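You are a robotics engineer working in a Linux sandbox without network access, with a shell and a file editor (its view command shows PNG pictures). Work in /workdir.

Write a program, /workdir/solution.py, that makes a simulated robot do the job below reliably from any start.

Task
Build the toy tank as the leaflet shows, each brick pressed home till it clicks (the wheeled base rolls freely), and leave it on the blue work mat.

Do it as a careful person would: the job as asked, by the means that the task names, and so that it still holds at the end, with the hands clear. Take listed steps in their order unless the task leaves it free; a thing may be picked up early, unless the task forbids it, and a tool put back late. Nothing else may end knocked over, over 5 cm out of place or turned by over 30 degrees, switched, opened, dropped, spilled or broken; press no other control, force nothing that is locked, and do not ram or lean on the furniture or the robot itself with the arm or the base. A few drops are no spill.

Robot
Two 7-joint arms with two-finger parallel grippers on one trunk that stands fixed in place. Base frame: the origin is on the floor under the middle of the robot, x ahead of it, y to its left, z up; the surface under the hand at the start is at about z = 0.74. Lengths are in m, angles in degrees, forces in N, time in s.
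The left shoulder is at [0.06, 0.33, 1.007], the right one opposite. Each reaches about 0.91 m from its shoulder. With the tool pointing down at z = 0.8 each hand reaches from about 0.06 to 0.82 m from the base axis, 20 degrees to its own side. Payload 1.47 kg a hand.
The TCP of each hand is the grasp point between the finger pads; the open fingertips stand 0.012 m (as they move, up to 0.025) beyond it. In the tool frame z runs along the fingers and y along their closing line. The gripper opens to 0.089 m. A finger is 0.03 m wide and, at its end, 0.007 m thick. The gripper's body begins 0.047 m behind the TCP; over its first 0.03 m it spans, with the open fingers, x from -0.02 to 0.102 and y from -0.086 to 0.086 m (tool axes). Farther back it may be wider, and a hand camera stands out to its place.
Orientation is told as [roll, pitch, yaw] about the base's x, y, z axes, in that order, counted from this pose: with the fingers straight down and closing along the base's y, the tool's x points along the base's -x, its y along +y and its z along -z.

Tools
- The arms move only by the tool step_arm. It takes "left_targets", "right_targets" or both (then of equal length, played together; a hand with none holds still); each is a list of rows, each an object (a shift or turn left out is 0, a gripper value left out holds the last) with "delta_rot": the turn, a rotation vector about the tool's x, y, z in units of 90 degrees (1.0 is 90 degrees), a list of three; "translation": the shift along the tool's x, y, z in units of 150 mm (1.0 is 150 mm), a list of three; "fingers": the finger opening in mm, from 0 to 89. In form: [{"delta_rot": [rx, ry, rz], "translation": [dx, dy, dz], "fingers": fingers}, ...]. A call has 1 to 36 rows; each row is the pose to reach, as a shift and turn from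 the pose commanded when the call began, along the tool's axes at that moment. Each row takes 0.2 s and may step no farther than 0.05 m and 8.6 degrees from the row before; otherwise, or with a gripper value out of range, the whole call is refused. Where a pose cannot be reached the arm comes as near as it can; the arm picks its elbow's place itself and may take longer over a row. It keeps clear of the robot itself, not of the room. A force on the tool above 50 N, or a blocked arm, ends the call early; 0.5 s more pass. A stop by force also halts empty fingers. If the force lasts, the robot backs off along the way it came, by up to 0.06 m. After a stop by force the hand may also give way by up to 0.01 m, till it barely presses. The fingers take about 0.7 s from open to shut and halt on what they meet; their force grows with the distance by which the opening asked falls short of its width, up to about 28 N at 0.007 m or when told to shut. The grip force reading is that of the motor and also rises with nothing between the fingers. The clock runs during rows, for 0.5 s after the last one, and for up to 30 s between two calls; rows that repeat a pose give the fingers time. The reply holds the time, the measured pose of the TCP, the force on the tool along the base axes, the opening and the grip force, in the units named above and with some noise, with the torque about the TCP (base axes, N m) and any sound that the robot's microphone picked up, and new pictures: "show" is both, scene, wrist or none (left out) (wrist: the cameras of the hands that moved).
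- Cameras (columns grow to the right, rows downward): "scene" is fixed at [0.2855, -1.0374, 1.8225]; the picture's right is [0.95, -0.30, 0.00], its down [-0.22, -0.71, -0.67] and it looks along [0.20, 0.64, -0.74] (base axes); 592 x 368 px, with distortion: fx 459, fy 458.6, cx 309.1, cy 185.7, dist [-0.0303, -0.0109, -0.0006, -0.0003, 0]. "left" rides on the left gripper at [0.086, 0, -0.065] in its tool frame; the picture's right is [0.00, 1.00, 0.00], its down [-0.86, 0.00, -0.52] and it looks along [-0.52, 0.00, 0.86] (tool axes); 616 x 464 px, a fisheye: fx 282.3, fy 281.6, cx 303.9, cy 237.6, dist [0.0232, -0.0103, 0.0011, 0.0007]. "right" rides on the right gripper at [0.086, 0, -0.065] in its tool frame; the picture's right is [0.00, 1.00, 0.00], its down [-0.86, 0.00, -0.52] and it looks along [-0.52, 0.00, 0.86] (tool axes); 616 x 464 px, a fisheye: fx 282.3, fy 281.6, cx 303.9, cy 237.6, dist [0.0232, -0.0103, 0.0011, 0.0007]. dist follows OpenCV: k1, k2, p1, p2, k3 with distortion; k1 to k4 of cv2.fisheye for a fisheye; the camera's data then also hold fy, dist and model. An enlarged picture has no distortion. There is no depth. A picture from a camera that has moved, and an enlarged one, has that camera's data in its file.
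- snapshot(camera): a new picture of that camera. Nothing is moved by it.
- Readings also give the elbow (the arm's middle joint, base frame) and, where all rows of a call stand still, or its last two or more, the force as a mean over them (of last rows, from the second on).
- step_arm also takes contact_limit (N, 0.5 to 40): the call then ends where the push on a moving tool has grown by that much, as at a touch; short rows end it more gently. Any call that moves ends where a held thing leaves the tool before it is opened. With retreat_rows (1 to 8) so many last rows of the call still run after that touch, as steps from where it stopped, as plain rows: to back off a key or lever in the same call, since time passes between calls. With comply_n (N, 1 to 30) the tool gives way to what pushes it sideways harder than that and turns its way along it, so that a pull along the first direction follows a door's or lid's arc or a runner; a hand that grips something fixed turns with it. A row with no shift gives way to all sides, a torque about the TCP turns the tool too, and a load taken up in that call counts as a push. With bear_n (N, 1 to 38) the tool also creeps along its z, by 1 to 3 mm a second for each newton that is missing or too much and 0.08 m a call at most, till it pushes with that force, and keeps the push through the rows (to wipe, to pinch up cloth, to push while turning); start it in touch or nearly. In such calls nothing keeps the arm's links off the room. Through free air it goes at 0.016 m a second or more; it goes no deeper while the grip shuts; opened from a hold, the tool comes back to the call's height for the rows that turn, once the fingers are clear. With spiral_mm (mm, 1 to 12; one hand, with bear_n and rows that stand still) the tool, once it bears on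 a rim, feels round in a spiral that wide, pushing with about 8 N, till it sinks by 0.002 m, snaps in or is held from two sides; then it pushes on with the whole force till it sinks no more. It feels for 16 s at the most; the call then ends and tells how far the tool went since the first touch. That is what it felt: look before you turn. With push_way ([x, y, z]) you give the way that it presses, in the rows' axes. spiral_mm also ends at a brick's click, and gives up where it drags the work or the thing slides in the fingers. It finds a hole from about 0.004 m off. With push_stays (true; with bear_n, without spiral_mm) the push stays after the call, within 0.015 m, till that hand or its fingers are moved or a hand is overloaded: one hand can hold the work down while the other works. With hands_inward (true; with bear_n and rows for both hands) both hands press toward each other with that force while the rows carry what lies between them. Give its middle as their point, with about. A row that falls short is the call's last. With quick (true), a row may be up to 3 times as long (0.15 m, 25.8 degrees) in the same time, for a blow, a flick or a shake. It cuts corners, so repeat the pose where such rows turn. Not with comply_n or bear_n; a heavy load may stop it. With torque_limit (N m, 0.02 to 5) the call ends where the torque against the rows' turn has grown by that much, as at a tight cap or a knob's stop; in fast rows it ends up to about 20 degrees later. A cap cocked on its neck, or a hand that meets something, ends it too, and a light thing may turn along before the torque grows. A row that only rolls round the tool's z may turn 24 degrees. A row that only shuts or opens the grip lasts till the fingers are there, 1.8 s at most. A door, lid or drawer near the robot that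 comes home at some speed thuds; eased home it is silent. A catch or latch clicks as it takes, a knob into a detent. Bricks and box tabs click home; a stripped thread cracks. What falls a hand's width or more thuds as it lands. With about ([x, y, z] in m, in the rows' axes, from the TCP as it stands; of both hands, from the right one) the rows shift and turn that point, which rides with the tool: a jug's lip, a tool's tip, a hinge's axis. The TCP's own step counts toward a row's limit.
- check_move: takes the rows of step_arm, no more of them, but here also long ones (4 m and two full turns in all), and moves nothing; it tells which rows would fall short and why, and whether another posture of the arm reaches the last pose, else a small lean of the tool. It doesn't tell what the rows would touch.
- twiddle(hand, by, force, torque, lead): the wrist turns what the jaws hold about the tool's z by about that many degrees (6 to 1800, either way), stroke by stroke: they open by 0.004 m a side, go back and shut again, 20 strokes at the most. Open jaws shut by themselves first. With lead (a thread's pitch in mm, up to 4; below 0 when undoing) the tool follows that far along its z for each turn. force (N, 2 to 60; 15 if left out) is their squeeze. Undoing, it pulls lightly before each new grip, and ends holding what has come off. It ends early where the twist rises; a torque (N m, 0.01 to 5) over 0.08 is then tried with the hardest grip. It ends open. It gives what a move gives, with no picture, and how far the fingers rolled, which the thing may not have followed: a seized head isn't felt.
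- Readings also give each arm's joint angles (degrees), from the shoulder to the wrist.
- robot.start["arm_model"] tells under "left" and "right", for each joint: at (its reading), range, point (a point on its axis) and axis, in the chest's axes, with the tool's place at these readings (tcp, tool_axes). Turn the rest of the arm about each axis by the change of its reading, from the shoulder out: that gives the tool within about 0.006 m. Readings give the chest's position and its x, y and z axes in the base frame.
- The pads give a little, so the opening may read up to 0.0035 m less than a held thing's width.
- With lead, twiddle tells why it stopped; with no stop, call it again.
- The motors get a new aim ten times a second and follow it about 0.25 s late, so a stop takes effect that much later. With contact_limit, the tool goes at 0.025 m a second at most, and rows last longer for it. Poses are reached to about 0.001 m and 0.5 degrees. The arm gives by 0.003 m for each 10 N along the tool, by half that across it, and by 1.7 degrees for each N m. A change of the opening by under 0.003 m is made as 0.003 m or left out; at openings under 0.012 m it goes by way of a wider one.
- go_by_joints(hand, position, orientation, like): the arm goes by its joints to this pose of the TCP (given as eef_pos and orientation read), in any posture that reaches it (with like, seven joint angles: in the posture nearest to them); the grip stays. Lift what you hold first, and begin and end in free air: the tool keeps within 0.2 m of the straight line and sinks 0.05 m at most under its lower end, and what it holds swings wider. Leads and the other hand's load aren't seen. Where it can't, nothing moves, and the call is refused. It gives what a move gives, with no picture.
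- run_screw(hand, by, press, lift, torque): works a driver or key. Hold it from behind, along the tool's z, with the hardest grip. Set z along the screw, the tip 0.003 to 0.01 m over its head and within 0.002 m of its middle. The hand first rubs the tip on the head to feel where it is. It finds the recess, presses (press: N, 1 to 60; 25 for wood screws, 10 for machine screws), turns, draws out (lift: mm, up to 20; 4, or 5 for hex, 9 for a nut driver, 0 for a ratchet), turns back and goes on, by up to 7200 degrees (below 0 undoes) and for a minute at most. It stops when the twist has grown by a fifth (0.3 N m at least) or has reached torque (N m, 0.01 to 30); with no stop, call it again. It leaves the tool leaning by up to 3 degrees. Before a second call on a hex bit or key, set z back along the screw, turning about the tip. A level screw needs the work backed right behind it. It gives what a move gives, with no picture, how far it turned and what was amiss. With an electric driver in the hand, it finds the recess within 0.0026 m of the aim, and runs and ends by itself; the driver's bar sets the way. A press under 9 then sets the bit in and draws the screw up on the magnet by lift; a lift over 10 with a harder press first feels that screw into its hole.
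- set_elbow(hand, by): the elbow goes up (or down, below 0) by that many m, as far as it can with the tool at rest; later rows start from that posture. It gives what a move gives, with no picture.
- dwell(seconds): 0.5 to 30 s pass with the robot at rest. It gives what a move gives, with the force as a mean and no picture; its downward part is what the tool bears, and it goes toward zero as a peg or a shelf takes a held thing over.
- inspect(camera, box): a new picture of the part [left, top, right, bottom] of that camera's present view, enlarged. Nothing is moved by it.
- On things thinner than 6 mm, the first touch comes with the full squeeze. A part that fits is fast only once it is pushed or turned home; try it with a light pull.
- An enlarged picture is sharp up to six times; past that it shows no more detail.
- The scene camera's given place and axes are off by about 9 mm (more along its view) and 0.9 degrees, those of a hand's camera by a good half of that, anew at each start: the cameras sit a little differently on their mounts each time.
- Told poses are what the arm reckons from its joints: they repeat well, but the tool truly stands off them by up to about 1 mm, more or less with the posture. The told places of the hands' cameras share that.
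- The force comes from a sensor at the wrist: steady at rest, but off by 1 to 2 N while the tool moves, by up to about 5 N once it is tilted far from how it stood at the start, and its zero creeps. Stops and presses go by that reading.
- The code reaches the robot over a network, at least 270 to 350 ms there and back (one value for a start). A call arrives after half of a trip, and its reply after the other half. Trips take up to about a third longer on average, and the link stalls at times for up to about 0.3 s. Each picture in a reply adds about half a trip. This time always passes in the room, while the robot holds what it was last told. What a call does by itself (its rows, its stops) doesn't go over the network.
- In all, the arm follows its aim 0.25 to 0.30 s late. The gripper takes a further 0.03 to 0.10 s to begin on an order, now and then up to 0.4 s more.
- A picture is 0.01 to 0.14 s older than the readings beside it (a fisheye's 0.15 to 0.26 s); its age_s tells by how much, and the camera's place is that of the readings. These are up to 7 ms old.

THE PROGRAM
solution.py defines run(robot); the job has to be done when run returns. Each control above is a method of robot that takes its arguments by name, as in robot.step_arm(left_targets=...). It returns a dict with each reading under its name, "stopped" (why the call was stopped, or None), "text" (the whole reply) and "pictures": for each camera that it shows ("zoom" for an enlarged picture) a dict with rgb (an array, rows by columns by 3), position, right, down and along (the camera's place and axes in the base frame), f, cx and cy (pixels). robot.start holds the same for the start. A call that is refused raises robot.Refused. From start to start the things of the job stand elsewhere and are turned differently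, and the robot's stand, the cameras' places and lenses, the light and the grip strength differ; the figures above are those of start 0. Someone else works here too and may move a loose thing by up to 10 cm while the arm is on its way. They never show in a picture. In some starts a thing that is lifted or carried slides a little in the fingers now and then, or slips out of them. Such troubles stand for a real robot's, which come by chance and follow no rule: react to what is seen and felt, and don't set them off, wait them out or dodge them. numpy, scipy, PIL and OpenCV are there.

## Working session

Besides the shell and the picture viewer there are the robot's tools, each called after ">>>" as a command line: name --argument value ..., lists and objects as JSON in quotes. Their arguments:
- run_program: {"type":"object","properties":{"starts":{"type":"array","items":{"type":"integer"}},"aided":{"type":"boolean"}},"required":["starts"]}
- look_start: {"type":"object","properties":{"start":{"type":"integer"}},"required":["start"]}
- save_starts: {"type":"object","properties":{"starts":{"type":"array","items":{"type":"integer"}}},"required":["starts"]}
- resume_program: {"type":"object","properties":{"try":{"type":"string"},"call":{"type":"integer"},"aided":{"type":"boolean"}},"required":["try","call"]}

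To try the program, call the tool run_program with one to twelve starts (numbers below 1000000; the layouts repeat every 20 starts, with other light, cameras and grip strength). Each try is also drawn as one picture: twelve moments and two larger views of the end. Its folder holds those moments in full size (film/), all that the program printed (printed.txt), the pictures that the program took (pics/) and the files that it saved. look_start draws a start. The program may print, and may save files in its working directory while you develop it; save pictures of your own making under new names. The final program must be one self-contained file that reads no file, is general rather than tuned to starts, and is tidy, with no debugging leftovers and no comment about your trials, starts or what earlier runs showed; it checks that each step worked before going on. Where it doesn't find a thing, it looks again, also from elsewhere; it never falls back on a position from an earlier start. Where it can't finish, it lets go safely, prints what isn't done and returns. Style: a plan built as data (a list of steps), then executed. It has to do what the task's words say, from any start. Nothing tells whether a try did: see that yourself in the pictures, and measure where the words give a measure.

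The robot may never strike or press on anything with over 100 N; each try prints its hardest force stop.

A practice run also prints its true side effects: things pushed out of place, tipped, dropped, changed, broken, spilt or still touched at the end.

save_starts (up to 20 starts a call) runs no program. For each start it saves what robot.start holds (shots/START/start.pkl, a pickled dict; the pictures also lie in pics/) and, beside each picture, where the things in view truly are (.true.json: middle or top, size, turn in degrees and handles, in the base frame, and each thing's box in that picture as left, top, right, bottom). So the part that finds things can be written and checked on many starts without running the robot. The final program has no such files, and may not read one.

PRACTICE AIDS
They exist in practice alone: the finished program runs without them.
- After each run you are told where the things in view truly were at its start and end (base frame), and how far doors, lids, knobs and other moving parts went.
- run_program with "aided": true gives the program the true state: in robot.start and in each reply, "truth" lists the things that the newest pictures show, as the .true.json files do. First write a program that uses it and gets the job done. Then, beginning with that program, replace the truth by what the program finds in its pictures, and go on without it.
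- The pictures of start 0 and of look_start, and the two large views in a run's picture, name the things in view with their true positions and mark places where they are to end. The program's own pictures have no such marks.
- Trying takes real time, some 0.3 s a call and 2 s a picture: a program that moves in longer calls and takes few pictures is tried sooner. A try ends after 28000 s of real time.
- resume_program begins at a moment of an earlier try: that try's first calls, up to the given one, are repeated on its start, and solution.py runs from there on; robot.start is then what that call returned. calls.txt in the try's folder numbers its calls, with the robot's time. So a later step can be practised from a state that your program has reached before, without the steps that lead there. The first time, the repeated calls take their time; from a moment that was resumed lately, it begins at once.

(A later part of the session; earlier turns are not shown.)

```bash
cd /workdir; cat src/35_identify.py src/40_arm.py
```

```text
# ------------------------------------------------------------------------------------ recognition

TABLE_ALBEDO = (0.68, 0.58, 0.38)
COLOURS = {             # the least and most red share, green share, and lightness of the darkest spots
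    'green': ((0, 0.5, 0), (0.28, 1, 1)),
    'lime': ((0.28, 0.43, 0.005), (0.52, 0.7, 1)),
    'yellow': ((0.53, 0, 0.006), (1, 0.43, 1)),
    'brown': ((0.48, 0, 0), (0.75, 0.33, 0.02)),
    'beige': ((0.455, 0.28, 0.015), (0.63, 0.42, 1)),
    'grey': ((0, 0, 0.007), (0.52, 0.43, 1)),
    'black': ((0, 0, 0), (0.52, 0.43, 0.007)),
    'dark': ((0, 0, 0), (0.49, 0.43, 0.06)),
}


def colours_of(view, pose, shape, white, blockers=()):
    """The colours that a part may have, judged by its darker half, which has no glare."""
    mask = view.silhouette(pose, shape)
    eye = view.camera[:3, 3]
    mask[view.silhouette(view.hand, view.fingers) > 0] = 0
    for place, blocker in blockers:
        if norm(place[:2, 3] - eye[:2]) < norm(pose[:2, 3] - eye[:2]):
            mask[view.silhouette(place, blocker) > 0] = 0
    pixels = view.smooth[cv2.erode(mask, disc(2 * int(view.scale(pose)) + 1)) > 0]
    if len(pixels) < 30:
        return []
    light = (pixels / white) ** 2.2 * TABLE_ALBEDO
    level = light.mean(1)
    darker = light[level <= np.median(level)].mean(0) + 0.002
    traits = np.r_[darker[:2] / darker.sum(), np.percentile(level, 3)]
    dbg_log('      colour', traits.round(3).tolist())  # DBG
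    return [name for name, (least, most) in COLOURS.items() if (least <= traits).all() and (traits < most).all()]


def guesses_for(kinds, view, overview, blob, ground, blockers):
    """The likeliest pose of each form of part within a blob of the overview, the best first."""
    centres = overview.points[blob][::1 + blob.sum() // 15000]
    middle = np.r_[centres[:, :2].mean(0), ground(centres.mean(0))]
    shifts = (centres - middle) * (1, 1, 0)
    headings = view.headings(middle, norm(shifts, axis=1).max() + 8)
    room = cv2.dilate(overview.covered.astype(np.uint8), disc(5))
    guesses = []
    for kind in sorted({kind.model: kind for kind in kinds}.values(), key=lambda kind: -len(kind.shape.points)):
        if guesses and len(kind.shape.points) < 2 * max(guess[0] for guess in guesses):
            break
        turns = np.add.outer(headings, range(0, kind.period, 90)).ravel()
        found = []
        for turn in range(0, kind.period, 15 if kind.peg else 10) if kind.round else turns:
            pose = frame(middle, turn)
            cells = overview.cells(apply(pose, kind.footprint) + shifts[:, None])
            fitting = shifts[sample(room, cells, cv2.INTER_NEAREST).all(1)]
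            if len(fitting):
                scores, shown = view.support(pose, kind.shape, fitting, blockers)
                found.append(((scores.max() - 0.2) * shown, kind, shifted(pose, fitting[scores.argmax()])))
        guesses += sorted(found, key=lambda guess: -guess[0])[:1]
    return [guess[1:] for guess in sorted(guesses, key=lambda guess: -guess[0])]


def identify(kinds, view, overview, blob, ground, blockers):
    """The part that explains most of a blob of the overview, or None."""
    best, merit = None, 0
    for form, pose in guesses_for(kinds, view, overview, blob, ground, blockers)[:5]:
        pose[2, 3] = ground(pose[:2, 3])
        pose, share = view.refine(pose, form.shape, (9, 9, 0.8, 0.7, 0.7, 5), blockers)
        shown = view.edges(pose, form.shape, blockers)[3].sum()
        dbg_log('    guess', DBG['n'], form.name, pose[:3, 3], 'share %.2f shown %.0f' % (share, shown))  # DBG
        if share > GOOD_FIT and (share - 0.45) * shown > merit:
            colours = colours_of(view, pose, form.shape, overview.white, blockers)
            for kind in kinds:
                if kind.model == form.model and kind.colour in [*colours, None]:
                    best, merit = Thing(kind, pose), (share - 0.45) * shown
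    return best


# ------------------------------------------------------------------------------------------- arms

# Hand frame: at the TCP, z from the fingertips to the wrist, y along the closing line, x away from the camera.
HAND_TO_TOOL = np.diag([-1.0, 1, -1, 1])
CAMERA = frame((-86, 0, 65), yaw=90, roll=148.96)
WIDEST, FINGER_HALF_WIDTH = 89.0, 15.5
TWIST_MARGIN = 12.0
GIVE_ALONG, GIVE_ACROSS = 0.42, 0.17     # mm for each N that the hand presses down with


def finger_depth(opening):
    """How far the fingertips stand beyond the TCP."""
    return float(np.interp(opening, [0, 16, 32, 48, 64, 70, 89], [24.1, 25, 24.7, 23, 20, 18.4, 12.2]))


def hand_boxes(opening):
    """The hand as columns (x0, x1, y0, y1, foot) that reach upward: six for the fingers, then the body."""
    tip, inner, span = -finger_depth(opening), opening / 2, max(opening / 2 + 42, 62)
    boxes = []
    for wide, y0, y1, foot in ((FINGER_HALF_WIDTH, 0, 7, 0), (9.5, 0, 13.5, 11), (17, -2, 22, 38)):
        boxes += [(-wide, wide, inner + y0, inner + y1, tip + foot), (-wide, wide, -inner - y1, -inner - y0, tip + foot)]
    return np.array(boxes + [(-20, 20, -span, span, 32), (-104, 0, -30, 30, 45),
                             (-45, 45, -span, span, 70), (-75, 75, -75, 75, 130)])


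def hand_solids(opening):
    """The corners of the lower ends of the hand's columns."""
    return [np.stack(np.meshgrid((x0, x1), (y0, y1), (foot, foot + max(foot, 40))), -1).reshape(-1, 3)
            for x0, x1, y0, y1, foot in hand_boxes(opening)]


def lowest(hand, opening):
    """How low the fingertips reach, or the hand's body with some room round it."""
    corners = np.vstack(hand_solids(opening))
    return (apply(hand, corners)[:, 2] - 5 * (corners[:, 2] > 30)).min()


def finger_shape(opening):
    fingers = Shape()
    for x0, x1, y0, y1, foot in hand_boxes(opening)[:6]:
        fingers.box(x0 - 0.7, x1 + 0.7, y0 - 0.5, y1 + 0.7, foot - 0.7, 60, edges=False)
    return fingers


def clearance(hand, opening, points):
    """The least gap between the hand and the points; the body is given more room than the fingers."""
    points = points[norm(points[:, :2] - hand[:2, 3] - 120 * hand[:2, 2], axis=1) < 260]
    x, y, z = apply(inv(hand), points).T[..., None]
    x0, x1, y0, y1, foot = hand_boxes(opening).T
    gaps = np.max([x0 - x, x - x1, y0 - y, y - y1, foot - z], 0) - np.where(foot > 30, 6, 0)
    return gaps.min(initial=50.0)


def line(start, goal, step):
    change = params(inv(start) @ goal)
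    count = int(max(1, np.ceil(norm(change[:3]) / step), np.ceil(norm(change[3:]) / 8)))
    return [start @ nudge(change * (i + 1) / count) for i in range(count)]


class Link:
    """The robot, with its newest readings."""

    def __init__(self, robot):
        self.robot, self.reply = robot, robot.start

    def call(self, control, **arguments):
        try:
            reply = getattr(self.robot, control)(**arguments)
        except self.robot.Refused as refusal:
            raise Trouble(f'{control} was refused: {refusal}') from refusal
        DBG['calls'] = DBG.get('calls', 0) + 1  # DBG
        if 'left_eef_pos' in reply:
            self.reply = reply
        return reply


class Arm:
    def __init__(self, link, side):
        self.link, self.side = link, side
        start = link.robot.start
        model = start['arm_model'][side]
        joints = np.array(model['point']) * 1000
        self.shoulder = np.array(start['chest position']) * 1000 + joints[1] @ np.array(start['chest axes'])
        self.upper, self.fore = norm(joints[3] - joints[1]), norm(joints[5] - joints[3])
        to_wrist = joints[5] - np.array(model['tcp']) * 1000
        self.wrist_up = abs(to_wrist @ model['axis'][6])
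        self.wrist_back = np.sqrt(to_wrist @ to_wrist - self.wrist_up ** 2)
        self.roll_sign = np.sign(model['axis'][6][2])
        self.lens = link.call('snapshot', camera=side)['pictures'][side]
        self.mount = CAMERA
        self.aim = self.pose
        self.load = None
        self.clicks = 0

    @property
    def pose(self):
        roll, pitch, yaw = self.link.reply[self.side + '_orientation']
        return frame(np.array(self.link.reply[self.side + '_eef_pos']) * 1000, yaw, pitch, roll)

    @property
    def opening(self):
        return self.link.reply[self.side + '_width'] * 1000

    @property
    def force(self):
        return np.array(self.link.reply[self.side + '_contact_force'])

    def azimuth(self, xy):
        return np.degrees(np.arctan2(xy[1] - self.shoulder[1], xy[0] - self.shoulder[0]))

    def distance(self, xy):
        return norm(np.asarray(xy)[..., :2] - self.shoulder[:2], axis=-1)

    def posture(self, hand):
        """The wrist's centre, and the hand's twist on the forearm (0 to 360), with the elbow up."""
        axis = hand[:3, 2]
        forearm = hand[:3, 3] - self.shoulder
        for _ in range(3):
            outward = forearm - (forearm @ axis) * axis
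            outward /= norm(outward)
            wrist = hand[:3, 3] + self.wrist_up * axis - self.wrist_back * outward
            span = wrist - self.shoulder
            stretch = norm(span)
            bend = np.arccos(np.clip((self.fore ** 2 + stretch ** 2 - self.upper ** 2) / (2 * self.fore * stretch), -1, 1))
            slope = np.arcsin(span[2] / stretch) - bend
            forearm = np.r_[np.cos(slope) * span[:2] / norm(span[:2]), np.sin(slope)]
        return wrist, np.degrees(np.arctan2(-outward @ hand[:3, 1], outward @ hand[:3, 0])) % 360

    def stretch(self, hand):
        return norm(self.posture(hand)[0] - self.shoulder)

    def reaches(self, hand):
        wrist, twist = self.posture(hand)
        leans_back = hand[:2, 2] @ (self.shoulder[:2] - hand[:2, 3]) / self.distance(hand[:2, 3])
        return (115 < norm(wrist - self.shoulder) < self.upper + self.fore - 12
                and abs(twist - 180) < 180 - TWIST_MARGIN and leans_back < 0.6)

    def play(self, poses, fingers=None, **options):
        """Runs through the poses, a row each. Returns why it was stopped, or None."""
        while poses:
            turns = [norm(params(inv(self.aim) @ pose)[3:]) for pose in poses[:36]]
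            count = next((i for i, turn in enumerate(turns) if turn > 165), len(turns))
            rows = []
            for pose in poses[:count]:
                change = params(HAND_TO_TOOL @ inv(self.aim) @ pose @ HAND_TO_TOOL)
                rows.append({'translation': (change[:3] / 150).tolist(), 'delta_rot': (change[3:] / 90).tolist()})
                if fingers is not None:
                    rows[-1]['fingers'] = float(np.clip(fingers, 0, WIDEST))
            reply = self.link.call('step_arm', **{self.side + '_targets': rows}, **options)
            self.clicks += sum(row.count('click') for row in reply['text'].splitlines() if row.startswith('heard'))
            dbg_reply(self, reply)  # DBG
            if reply['stopped']:
                self.aim = self.pose
                return reply['stopped']
            self.aim, poses = poses[count - 1], poses[count:]
        return None

    def glide(self, poses, fingers=None, **options):
        """Runs through poses at which nothing should stop the hand."""
        stopped = self.play(poses, fingers, **options)
        if stopped:
            raise Trouble(f'the {self.side} hand was stopped: {stopped}')

    def follow(self, poses, fingers=None):
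        """Goes through free air, and makes sure of arriving."""
        goal = poses[-1]
        for _ in range(2):
            self.glide(poses + [goal] * 2, fingers)
            miss = params(inv(goal) @ self.pose)
            if norm(miss[:3]) < 2.5 and norm(miss[3:]) < 1.5:
                self.aim = goal @ nudge(miss / 2)
                return
            self.aim = self.pose
            if norm(miss[:3]) > 25:
                break
            poses = line(self.aim, goal, 10)
        raise Trouble(f'the {self.side} hand fell short')

    def lift_elbow(self):
        """Brings the elbow back up if it has swung aside, toward a wall or the other arm."""
        elbow = np.array(self.link.reply[self.side + '_elbow']) * 1000
        aside = self.distance(elbow) * np.sin(np.radians(self.azimuth(elbow) - self.azimuth(self.pose[:2, 3])))
        if abs(aside) > 55:
            self.link.call('set_elbow', hand=self.side, by=0.3)
            dbg_log('  elbow', self.side, aside, elbow, np.array(self.link.reply[self.side + '_elbow']) * 1000)  # DBG

    def move(self, *goals, step=20, fingers=None):
        poses = [self.aim]
        for goal in goals:
            poses += line(poses[-1], goal, step)
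        self.follow(poses[1:], fingers)

    def grip(self, opening):
        self.play([self.aim] * 3, opening)

    def routes(self, goal):
        """Ways to the goal that never wind the wrist past its ends, as poses at height 0, two to a row."""
        start, end = self.aim[:2, 3], goal[:2, 3]
        joint = 180 + self.roll_sign * self.link.reply[self.side + '_joint angles'][6]
        twists = [near + wrap(yaw_of(pose) - self.azimuth(pose[:2, 3]) - near)
                  for pose, near in ((self.aim, joint), (goal, self.posture(goal)[1]))]
        leans = [params(inv(levelled(pose)) @ pose)[3:5] for pose in (self.aim, goal)]
        middle = (start + end) / 2
        inward = np.array([max(middle[0] - 110, self.shoulder[0] + 270), middle[1]])
        inside = np.array([min(middle[0], self.shoulder[0] + 360), 0.45 * middle[1]])
        share, pace = np.linspace(0, 1, 401), 22 if self.load else 40
        for via, turning in ((middle, (0, 1)), (middle, (0, 0.1)), (middle, (0.9, 1)), (middle, (0.45, 0.55)),
                             (inward, (0.45, 0.55)), (inside, (0.45, 0.55))):
            x, y = (np.interp(share, (0, 0.5, 1), (start[i], via[i], end[i])) for i in (0, 1))
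            path = np.c_[x, y, self.azimuth((x, y)) + np.interp(share, turning, twists),
                         np.outer(1 - share, leans[0]) + np.outer(share, leans[1])]
            steps = np.diff(path, axis=0)
            rows = np.r_[0, np.cumsum(np.maximum(norm(steps[:, :2], axis=1) / pace, norm(steps[:, 2:], axis=1) / 8)) + share[1:] / 100]
            stations = np.linspace(0, rows[-1], 2 * int(rows[-1]) + 3)
            yield [frame((x, y, 0), yaw) @ nudge((0, 0, 0, roll, pitch, 0))
                   for x, y, yaw, roll, pitch in np.transpose([np.interp(stations, rows, column) for column in path.T])]

    def height_over(self, hand, points, floor, solids):
        """The lowest height of the TCP at which these solids of the hand pass well over the floor and the points."""
        level = levelled(hand)
        near = apply(inv(level), points[norm(points[:, :2] - hand[:2, 3] - 100 * hand[:2, 2], axis=1) < 230])
        height = 0.0
        for solid in solids:
            solid = apply(inv(level) @ hand, solid)
            low, high = solid.min(0), solid.max(0)
            under = ((near[:, :2] > low[:2] - 12) & (near[:, :2] < high[:2] + 12)).all(1)
            height = max(height, near[under, 2].max(initial=floor) + 14 - low[2])
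        return height

    def travel(self, goal, points, floor, fingers=None):
        """Goes to the goal, no higher on the way than the points make it."""
        solids = hand_solids(max(self.opening, fingers or 0)) + ([self.load.outline()] if self.load else [])
        start, ends = self.aim, (self.aim[2, 3], goal[2, 3])
        best = None
        for route in self.routes(goal):
            needed = np.array([ends[0]] + [self.height_over(hand, points, floor, solids) for hand in route[1:-1]] + [ends[1]])
            apart = np.abs(np.subtract.outer(range(len(route)), range(len(route))))
            heights = np.maximum((needed - 13 * np.maximum(apart - 2, 0)).max(1), min(ends))
            route = [raised(hand, height) for hand, height in zip(route, heights)]
            if heights.max() < min(ends) + 400 and max(map(self.stretch, route)) < self.upper + self.fore - 4:
                cost = heights.max() + 0.3 * len(route)
                if best is None or cost < best[0]:
                    best = cost, route
                if heights.max() < max(ends) + 15:
                    break
        if best is None:
            raise Trouble(f'no free way for the {self.side} hand')
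        route = best[1]
        rise = line(start, route[0], 25) + route[:1] if route[0][2, 3] > ends[0] + 1 else []
        fall = route[-1:] + line(route[-1], goal, 25) if route[-1][2, 3] > ends[1] + 1 else []
        rows = rise + route[2::2] + fall
        stride = 6 if self.distance(points[points[:, 2] > self.shoulder[2] + 200]).min(initial=1000) < 400 else 16
        while len(rows) > stride + 2:
            self.glide(rows[:stride], fingers)
            self.lift_elbow()
            rows = rows[stride:]
        self.follow(rows, fingers)
        self.lift_elbow()

    def grope(self, goal):
        """Goes to the goal unless something is in the way. Tells whether it got there."""
        met = self.play(line(self.aim, goal, 3) + [goal] * 2, contact_limit=4)
        if met and 'force on the tool changed' not in met:
            raise Trouble(f'the {self.side} hand was stopped: {met}')
        if not met:
            self.aim = goal @ nudge(params(inv(goal) @ self.pose) / 2)
        return not met

    def bear(self, force, sway=None):
        """Presses straight down, and either gives way to the sides or sways: far that way, less far back."""
        press = {'bear_n': force, 'push_way': (-(self.aim @ HAND_TO_TOOL)[2, :3]).tolist()}
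        if sway is None:
            self.glide([self.aim] * 5, comply_n=3, **press)
        else:
            shares = np.interp(range(1, 21), (0, 7, 17, 20), (0, 1, -0.45, 0))
            self.glide([shifted(self.aim, share * sway) for share in shares], **press)

    def inward(self):
        """The level direction from the hand to the shoulder. A hand that presses down creeps the other way."""
        xy = self.pose[:2, 3]
        return np.r_[(self.shoulder[:2] - xy) / self.distance(xy), 0]

    def ease(self):
        """Ends a press, in which the hand was sent some way past where it stands."""
        for _ in range(3):
            pose = self.pose
            self.aim = shifted(pose, self.force[2] * (GIVE_ACROSS * self.inward() - (0, 0, GIVE_ALONG)))
            self.play(line(self.aim, pose, 4) + [pose] * 2)
            if self.force[2] < 3:
                break
        self.aim = self.pose

    def touch(self, *stages):
        """Goes down by (depth, mm a row) stages until the hand meets something. Tells whether it did."""
        start, poses = self.aim, [self.aim]
        for depth, step in stages:
            poses += line(poses[-1], raised(start, -depth), step)
        met = self.play(poses[1:] + poses[-1:], contact_limit=4)
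        if met and 'force on the tool changed' not in met:
            raise Trouble(f'the {self.side} hand was stopped: {met}')
        self.aim = raised(start, self.aim[2, 3] - start[2, 3])
        return bool(met)

    def closeup(self, point, radius):
        """An enlarged picture of what lies within this radius of the point."""
        hand = self.pose
        seen = apply(inv(hand @ self.mount), point)
        column, row = fisheye(self.lens, seen)
        size = max(self.lens['f'] * np.arctan(radius / norm(seen)), 30)
        rows, columns = self.lens['rgb'].shape[:2]
        box = [int(np.clip(value, 0, end)) for value, end in
               ((column - size, columns - 20), (row - size, rows - 20), (column + size, columns), (row + size, rows))]
        picture = self.link.call('inspect', camera=self.side, box=box)['pictures']['zoom']
        dbg_picture(self, 'zoom', picture, hand, point, radius)  # DBG
        return Closeup(picture, hand, hand @ self.mount, finger_shape(self.opening))

    def wide_view(self):
        picture = self.link.call('snapshot', camera=self.side)['pictures'][self.side]
        dbg_picture(self, 'cal', picture, self.pose, 0, 0)  # DBG
        return WideView(picture, self.pose, self.pose @ self.mount, finger_shape(self.opening))

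    def overview(self, table_height):
        picture = self.link.call('snapshot', camera=self.side)['pictures'][self.side]
        dbg_picture(self, 'wide', picture, self.pose, table_height, 0)  # DBG
        return Overview(picture, self.pose @ self.mount, table_height)
```

```bash
cd /workdir; cat src/50_table.py src/60_setup.py
```

```text
# ------------------------------------------------------------------------------------------ table

LEAFLET_WIDTH, LEAFLET_HEIGHT, LEAFLET_LEAN = 420.0, 270.0, 27.0
SURVEY_HEIGHT, RELIEF_CELL = 260.0, 1.5


class Table:
    """What is known about the table and the things on it."""

    def __init__(self):
        self.height, self.white = 740.0, None
        self.low, self.high = np.full(2, np.inf), np.full(2, -np.inf)
        self.mat, self.mat_half = None, None
        self.leaflet = np.zeros((0, 3))
        self.stock = [BASE] + [step.kind for step in PLAN]
        self.things = []
        self.site = None
        self.strange = np.zeros((0, 3))
        self.dropped = {}

    def lose(self, thing):
        """Forgets a thing that has gone from its place, and keeps clear of where it may be."""
        steps = np.arange(-150, 151, 15)
        self.things.remove(thing)
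        self.strange = np.vstack([self.strange, grid(steps, steps).reshape(-1, 3) + (*thing.xy, thing.outline()[:, 2].max())])

    def inside_mat(self, points):
        """How far inside the mat's rim these points are."""
        points = np.asarray(points)[..., :2]
        return (self.mat_half - np.abs((points - self.mat[:2, 3]) @ self.mat[:2, :2])).min(-1)

    def mat_corners(self):
        """A frame at each corner of the mat, on the table, with its x and y along the rim."""
        signs = (-1, -1), (1, -1), (1, 1), (-1, 1)
        return [self.mat @ frame((*(self.mat_half * sign), -MAT_THICKNESS), 90 * i) for i, sign in enumerate(signs)]

    def ground(self, xy):
        return self.height + MAT_THICKNESS * (self.inside_mat(xy) > 0)

    def stands(self, thing):
        """Whether a thing stands upright, and on nothing but the table or the mat."""
        return tilt_of(thing.pose) < 5 and thing.pose[2, 3] < self.height + MAT_THICKNESS + 2.5

    def stands_level(self, thing):
        """Whether a thing stands all on the mat or all beside it."""
        inside = self.inside_mat(thing.feet())
        return inside.min() > -3 or inside.max() < -1.5

    def relief(self, corner, count):
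        """The heights of the table and of the known things, on a square grid that begins at this corner."""
        steps = np.arange(count) * RELIEF_CELL
        heights = self.ground(grid(steps, steps) + (*corner, 0)).astype(np.float32)
        pieces = [apply(thing.pose, piece) for thing in self.things for piece in thing.shape.pieces]
        for piece in sorted(pieces, key=lambda piece: piece[:, 2].max()):
            cells = ((piece[:, :2] - corner) / RELIEF_CELL).round().astype(np.int32)
            cv2.fillConvexPoly(heights, cv2.convexHull(cells[:, ::-1].copy()), piece[:, 2].max())
        return heights

    def strange_spots(self):
        """The middles of the patches that could not be made out, the biggest first."""
        points, spots = self.strange[:, :2], []
        while len(points):
            crowds = cKDTree(points).query_ball_point(points, 50, return_length=True)
            near = norm(points - points[crowds.argmax()], axis=1) < 70
            spots.append(points[near].mean(0))
            points = points[~near]
        return spots

    def obstacles(self, without=None):
        """Points on all that a hand must keep clear of; the table's two ends count as walls."""
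        walls = grid(np.arange(0, 1200, 20), (self.low[1] - 5, self.high[1] + 5)).reshape(-1, 3) + (0, 0, 1500)
        return np.vstack([walls, self.leaflet, self.strange] + [thing.outline() for thing in self.things if thing is not without])

    def note_extent(self, overview):
        if overview.top.any():
            low, high = np.percentile(overview.points[overview.top][:, :2], (0.1, 99.9), axis=0)
            self.low, self.high = np.minimum(self.low, low), np.maximum(self.high, high)

    def note_mat(self, overview):
        """Tells whether the whole mat is in this overview."""
        points = overview.points[overview.mat][:, :2].astype(np.float32)
        if len(points) * overview.CELL ** 2 < 6000:
            return False
        middle, size, turn = cv2.minAreaRect(points)
        self.mat, self.mat_half = frame((*middle, self.height + MAT_THICKNESS), turn), np.array(size) / 2 + 2
        return bool(overview.seen[cv2.dilate(overview.mat.astype(np.uint8), disc(9)) > 0].all())

    def note_leaflet(self, overview):
        """Finds the leaflet by the long dark line along its foot, behind the mat."""
        light = np.log(overview.colours.mean(2)).astype(np.float32)
        depths, sides = np.arange(95, 330, 1.5), np.arange(-420, 420, 3.0)
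        best, foot = 0.45, None
        for turn in np.arange(-30, 30.1, 0.5):
            place = frame(self.mat[:3, 3], turn)
            band = sample(light, overview.cells(apply(place, grid(depths, sides))))
            dark = np.clip((np.minimum(band[:-8], band[8:]) - band[4:-4]) / 0.08, 0, 1)
            merit = cv2.blur(dark, (int(LEAFLET_WIDTH / 3), 1), borderType=cv2.BORDER_CONSTANT) - depths[4:-4, None] / 2000
            row, column = np.unravel_index(merit.argmax(), merit.shape)
            if merit[row, column] > best:
                best, foot = merit[row, column], place @ frame((depths[row + 4] - 7, sides[column], 0))
        if foot is None:
            return False
        face = grid(np.arange(0, LEAFLET_HEIGHT + 1, 15), np.linspace(-0.53, 0.53, 30) * LEAFLET_WIDTH).reshape(-1, 3)
        self.leaflet = apply(foot, np.c_[face[:, 0] * np.tan(np.radians(LEAFLET_LEAN)), face[:, 1], face[:, 0]])
        dbg_log('leaflet', foot[:2, 3] - self.mat[:2, 3], yaw_of(foot), best)  # DBG
        return True

    def neighbours(self, xy, without=None):
        """The things that may hide a part at this place, as blockers."""
        return [(thing.pose, thing.shape) for thing in self.things if thing is not without and norm(thing.xy - xy) < 170]

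    def blobs(self, overview):
        """The patches of an overview that nothing known accounts for, biggest first."""
        known = np.zeros(overview.seen.shape, np.uint8)
        for points in [thing.outline() for thing in self.things] + [self.leaflet]:
            known |= overview.shadow(points)
        rest = overview.covered & (overview.inside > 0) & (cv2.dilate(overview.hull().astype(np.uint8), disc(7)) > 0)
        rest = cv2.morphologyEx((rest & (cv2.dilate(known, disc(7)) == 0)).astype(np.uint8), cv2.MORPH_OPEN, disc(9))
        _, labels, stats, _ = cv2.connectedComponentsWithStats(rest)
        return [labels == i for i in np.argsort(-stats[:, 4]) if i and stats[i, 4] * overview.CELL ** 2 > 170]

    def forget_doubtful(self, overview):
        """Forgets parts where the table shows bare, and those that something unknown lies right against."""
        self.things = [thing for thing in self.things if sample(
            overview.bare, overview.cells(apply(thing.pose, thing.kind.footprint))[None], cv2.INTER_NEAREST).mean() < 0.45]
        for blob in filter(overview.solid, self.blobs(overview)):
            near = cv2.dilate(blob.astype(np.uint8), disc(11))
            self.things = [thing for thing in self.things
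                          if not ((overview.shadow(thing.outline()) & near).any() and overview.shows_whole(thing))]
        if len(self.strange):
            self.strange = self.strange[sample(overview.inside, overview.cells(self.strange)[None])[0] < 5]

    def look_over(self, arm):
        """Takes stock of what the hand's camera shows from here."""
        overview = arm.overview(self.height)
        if overview.white is None:
            return
        self.white = overview.white
        self.note_extent(overview)
        self.forget_doubtful(overview)
        for blob in self.blobs(overview):
            if overview.inside[blob].max() > 35:
                middle, radius = cv2.minEnclosingCircle(overview.points[blob][:, :2].astype(np.float32))
                self.explain(arm.closeup((*middle, self.height), min(radius + 12, 130)), overview, blob)
        for blob in filter(overview.solid, self.blobs(overview)):
            self.strange = np.vstack([self.strange, overview.points[blob][::7] + (0, 0, DECK_HEIGHT)])
        dbg_overview(overview, self)  # DBG

    def explain(self, view, overview, blob):
        """Notes the parts that make up a blob, one after the other."""
        patches = [blob]
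        while patches:
            xy = overview.points[patches[0]][:, :2].mean(0)
            thing = identify(self.stock, view, overview, patches[0], self.ground, self.neighbours(xy))
            dbg_found(view, thing)  # DBG
            if thing and overview.shows_whole(thing) and all(norm(thing.xy - other.xy) > 10 for other in self.things):
                self.things.append(thing)
                patches = [patch for patch in self.blobs(overview) if (patch & np.any(patches, 0)).any()]
            else:
                patches.pop(0)


# ------------------------------------------------------------------------------------------ robot

CALIBRATION_VIEWS = ((270, 260, 0, 0), (270, 100, 0, 70), (270, 100, 0, -70), (180, 100, 40, 0),
                     (180, 100, -40, 0), (90, 100, 0, 60), (90, 100, 0, -60), (90, 260, 0, 0))


class Worker:
    """The two arms at the table: looking round, and moving loose parts."""

    def __init__(self, robot):
        self.link = Link(robot)
        self.left, self.right = Arm(self.link, 'left'), Arm(self.link, 'right')
        self.table = Table()
        self.out = {self.left, self.right}

    def park(self, arm):
        """Takes a hand to its own side, high and out of the other's way."""
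        if arm in self.out:
            y = np.clip(arm.shoulder[1] * 1.65, self.table.low[1] + 180, self.table.high[1] - 180)
            xy = arm.shoulder[0] + 260, y
            goal = frame((*xy, self.table.height + SURVEY_HEIGHT), arm.azimuth(xy) + 180)
            arm.travel(goal, self.table.obstacles(), self.table.height)
            self.out.remove(arm)

    def go(self, arm, goal, fingers=None):
        self.park(self.left if arm is self.right else self.right)
        self.out.add(arm)
        arm.travel(goal, self.table.obstacles(), self.table.height, fingers)

    def hover(self, arm, xy, yaw, height=SURVEY_HEIGHT, pitch=0):
        """Holds the hand high over a place, or as near to it as is easy."""
        hand = frame((xy[0], np.clip(xy[1], self.table.low[1] + 150, self.table.high[1] - 150), self.table.height + height), yaw, pitch)
        while arm.stretch(hand) > arm.upper + arm.fore - 45:
            hand = shifted(hand, 0.03 * (arm.shoulder[:2] - hand[:2, 3]))
        twist = arm.posture(hand)[1]
        hand = frame(hand[:3, 3], yaw + np.clip(twist, 30, 330) - twist, pitch)
        self.go(arm, hand, None if arm.load else WIDEST)

    def get_bearings(self):
        """Finds the table, the mat and the leaflet, and how the cameras sit on the hands."""
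        for arm in (self.left, self.right):
            self.link.call('set_elbow', hand=arm.side, by=0.3)
            overview = arm.overview(self.table.height)
            self.table.note_extent(overview)
            self.table.note_mat(overview)
        self.feel_table(self.find_mat())
        self.calibrate(self.right)
        self.find_mat()
        self.calibrate(self.left)

    def find_mat(self):
        table = self.table
        for dx, dy in ((0, 0), (0, 0), (-40, 40), (30, -40), (-70, -80), (60, 80)):
            x, y = (500, 0) if table.mat is None else table.mat[:2, 3]
            self.hover(self.right, (x - 70 + dx, y + dy), 0, SURVEY_HEIGHT + 60, -12)
            overview = self.right.overview(table.height)
            table.note_extent(overview)
            if table.note_mat(overview) and table.note_leaflet(overview):
                dbg_overview(overview, table)  # DBG
                return overview
        raise Trouble('the mat and the leaflet were not found')

    def feel_table(self, overview):
        """Learns the table's height by touching a bare spot of the mat."""
        arm = self.right
        room = cv2.distanceTransform(overview.mat.astype(np.uint8), cv2.DIST_L2, 5)
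        merit = np.minimum(room, 40) - 0.05 * arm.distance(overview.points)
        x, y, _ = overview.points[np.unravel_index(merit.argmax(), merit.shape)]
        self.go(arm, frame((x, y, self.table.height + 70), arm.azimuth((x, y)) - 90), 20)
        arm.touch((70, 4))
        arm.move(raised(arm.aim, 5))
        if not arm.touch((9, 1.2)):
            raise Trouble('the mat was not felt')
        self.table.height = arm.pose[2, 3] - finger_depth(arm.opening) - MAT_THICKNESS
        arm.move(raised(arm.aim, 50))
        dbg_log('table', self.table.height, self.table.low, self.table.high)  # DBG

    def stations(self, arm):
        """Places and headings from which a hand's camera covers its side of the table."""
        x, y = self.table.mat[:2, 3]
        if arm is self.right:
            return [((x - 20, y + dy), -90) for dy in (10, -240, -470)]
        return [((x - 20, y + dy), 90) for dy in (290, 510)]

    def calibrate(self, arm):
        """Finds how the camera sits on the hand, by looking at a corner of the mat from several sides."""
        table = self.table
        views = []
        for corner in sorted(table.mat_corners(), key=lambda corner: arm.distance(corner[:2, 3]))[:2]:
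            xy = apply(corner, (25, 25, 0))[:2]
            for twist, height, ahead, aside in CALIBRATION_VIEWS:
                hand = frame((*xy, table.height + height), arm.azimuth(xy) + twist) @ frame((ahead, aside, 0))
                if arm.reaches(hand) and clearance(hand, WIDEST, table.obstacles()) > 15:
                    self.go(arm, hand, WIDEST)
                    views.append(arm.wide_view())
            mount, share = fit_mount(views, corner)
            dbg_log('mount', arm.side, len(views), params(inv(CAMERA) @ mount), share)  # DBG
            if share > GOOD_FIT and len(views) >= len(CALIBRATION_VIEWS) - 2:
                arm.mount = mount
                return
        raise Trouble(f'the {arm.side} camera could not be calibrated')

    def survey(self, shift=(0, 0)):
        """Takes stock of the whole table."""
        for arm in (self.left, self.right):
            for xy, yaw in self.stations(arm):
                self.hover(arm, np.add(xy, shift), yaw)
                self.table.look_over(arm)

    def look_from(self, xy, height, turn=0):
        """Holds the nearer hand over a place, and returns it."""
        arm = self.left if xy[1] > self.table.mat[1, 3] + 170 and xy[1] > 0 else self.right
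        self.hover(arm, xy, (90 if arm is self.left else -90) + turn, height)
        return arm

    def look_at(self, xy, height=SURVEY_HEIGHT):
        """Takes stock of one place."""
        self.table.look_over(self.look_from(xy, height))

    def look_at_strange(self):
        """Looks from nearby at what could not be made out."""
        visited = []
        for _ in range(5):
            for spot in [spot for spot in self.table.strange_spots() if all(norm(spot - old) > 60 for old in visited)][:1]:
                visited.append(spot)
                self.look_at(spot, 190)


def fit_mount(views, corner):
    """The camera's pose on the hand that agrees best with these views of a corner of the mat."""
    rim = MatCorner()
    sights = [(view, rim, (), lambda x, hand=view.hand: (hand @ CAMERA @ nudge(x[:6]), corner @ frame((*x[6:8], 0), x[8])))
              for view in views]
    x, share = adjust(sights, (5, 5, 8, 0.6, 0.6, 0.6, 10, 10, 2), (20, 12, 6, 3, 2, 1.5, 1.5))
    dbg_log('corner', corner[:3, 3], x[6:])  # DBG
    return CAMERA @ nudge(x[:6]), share
```

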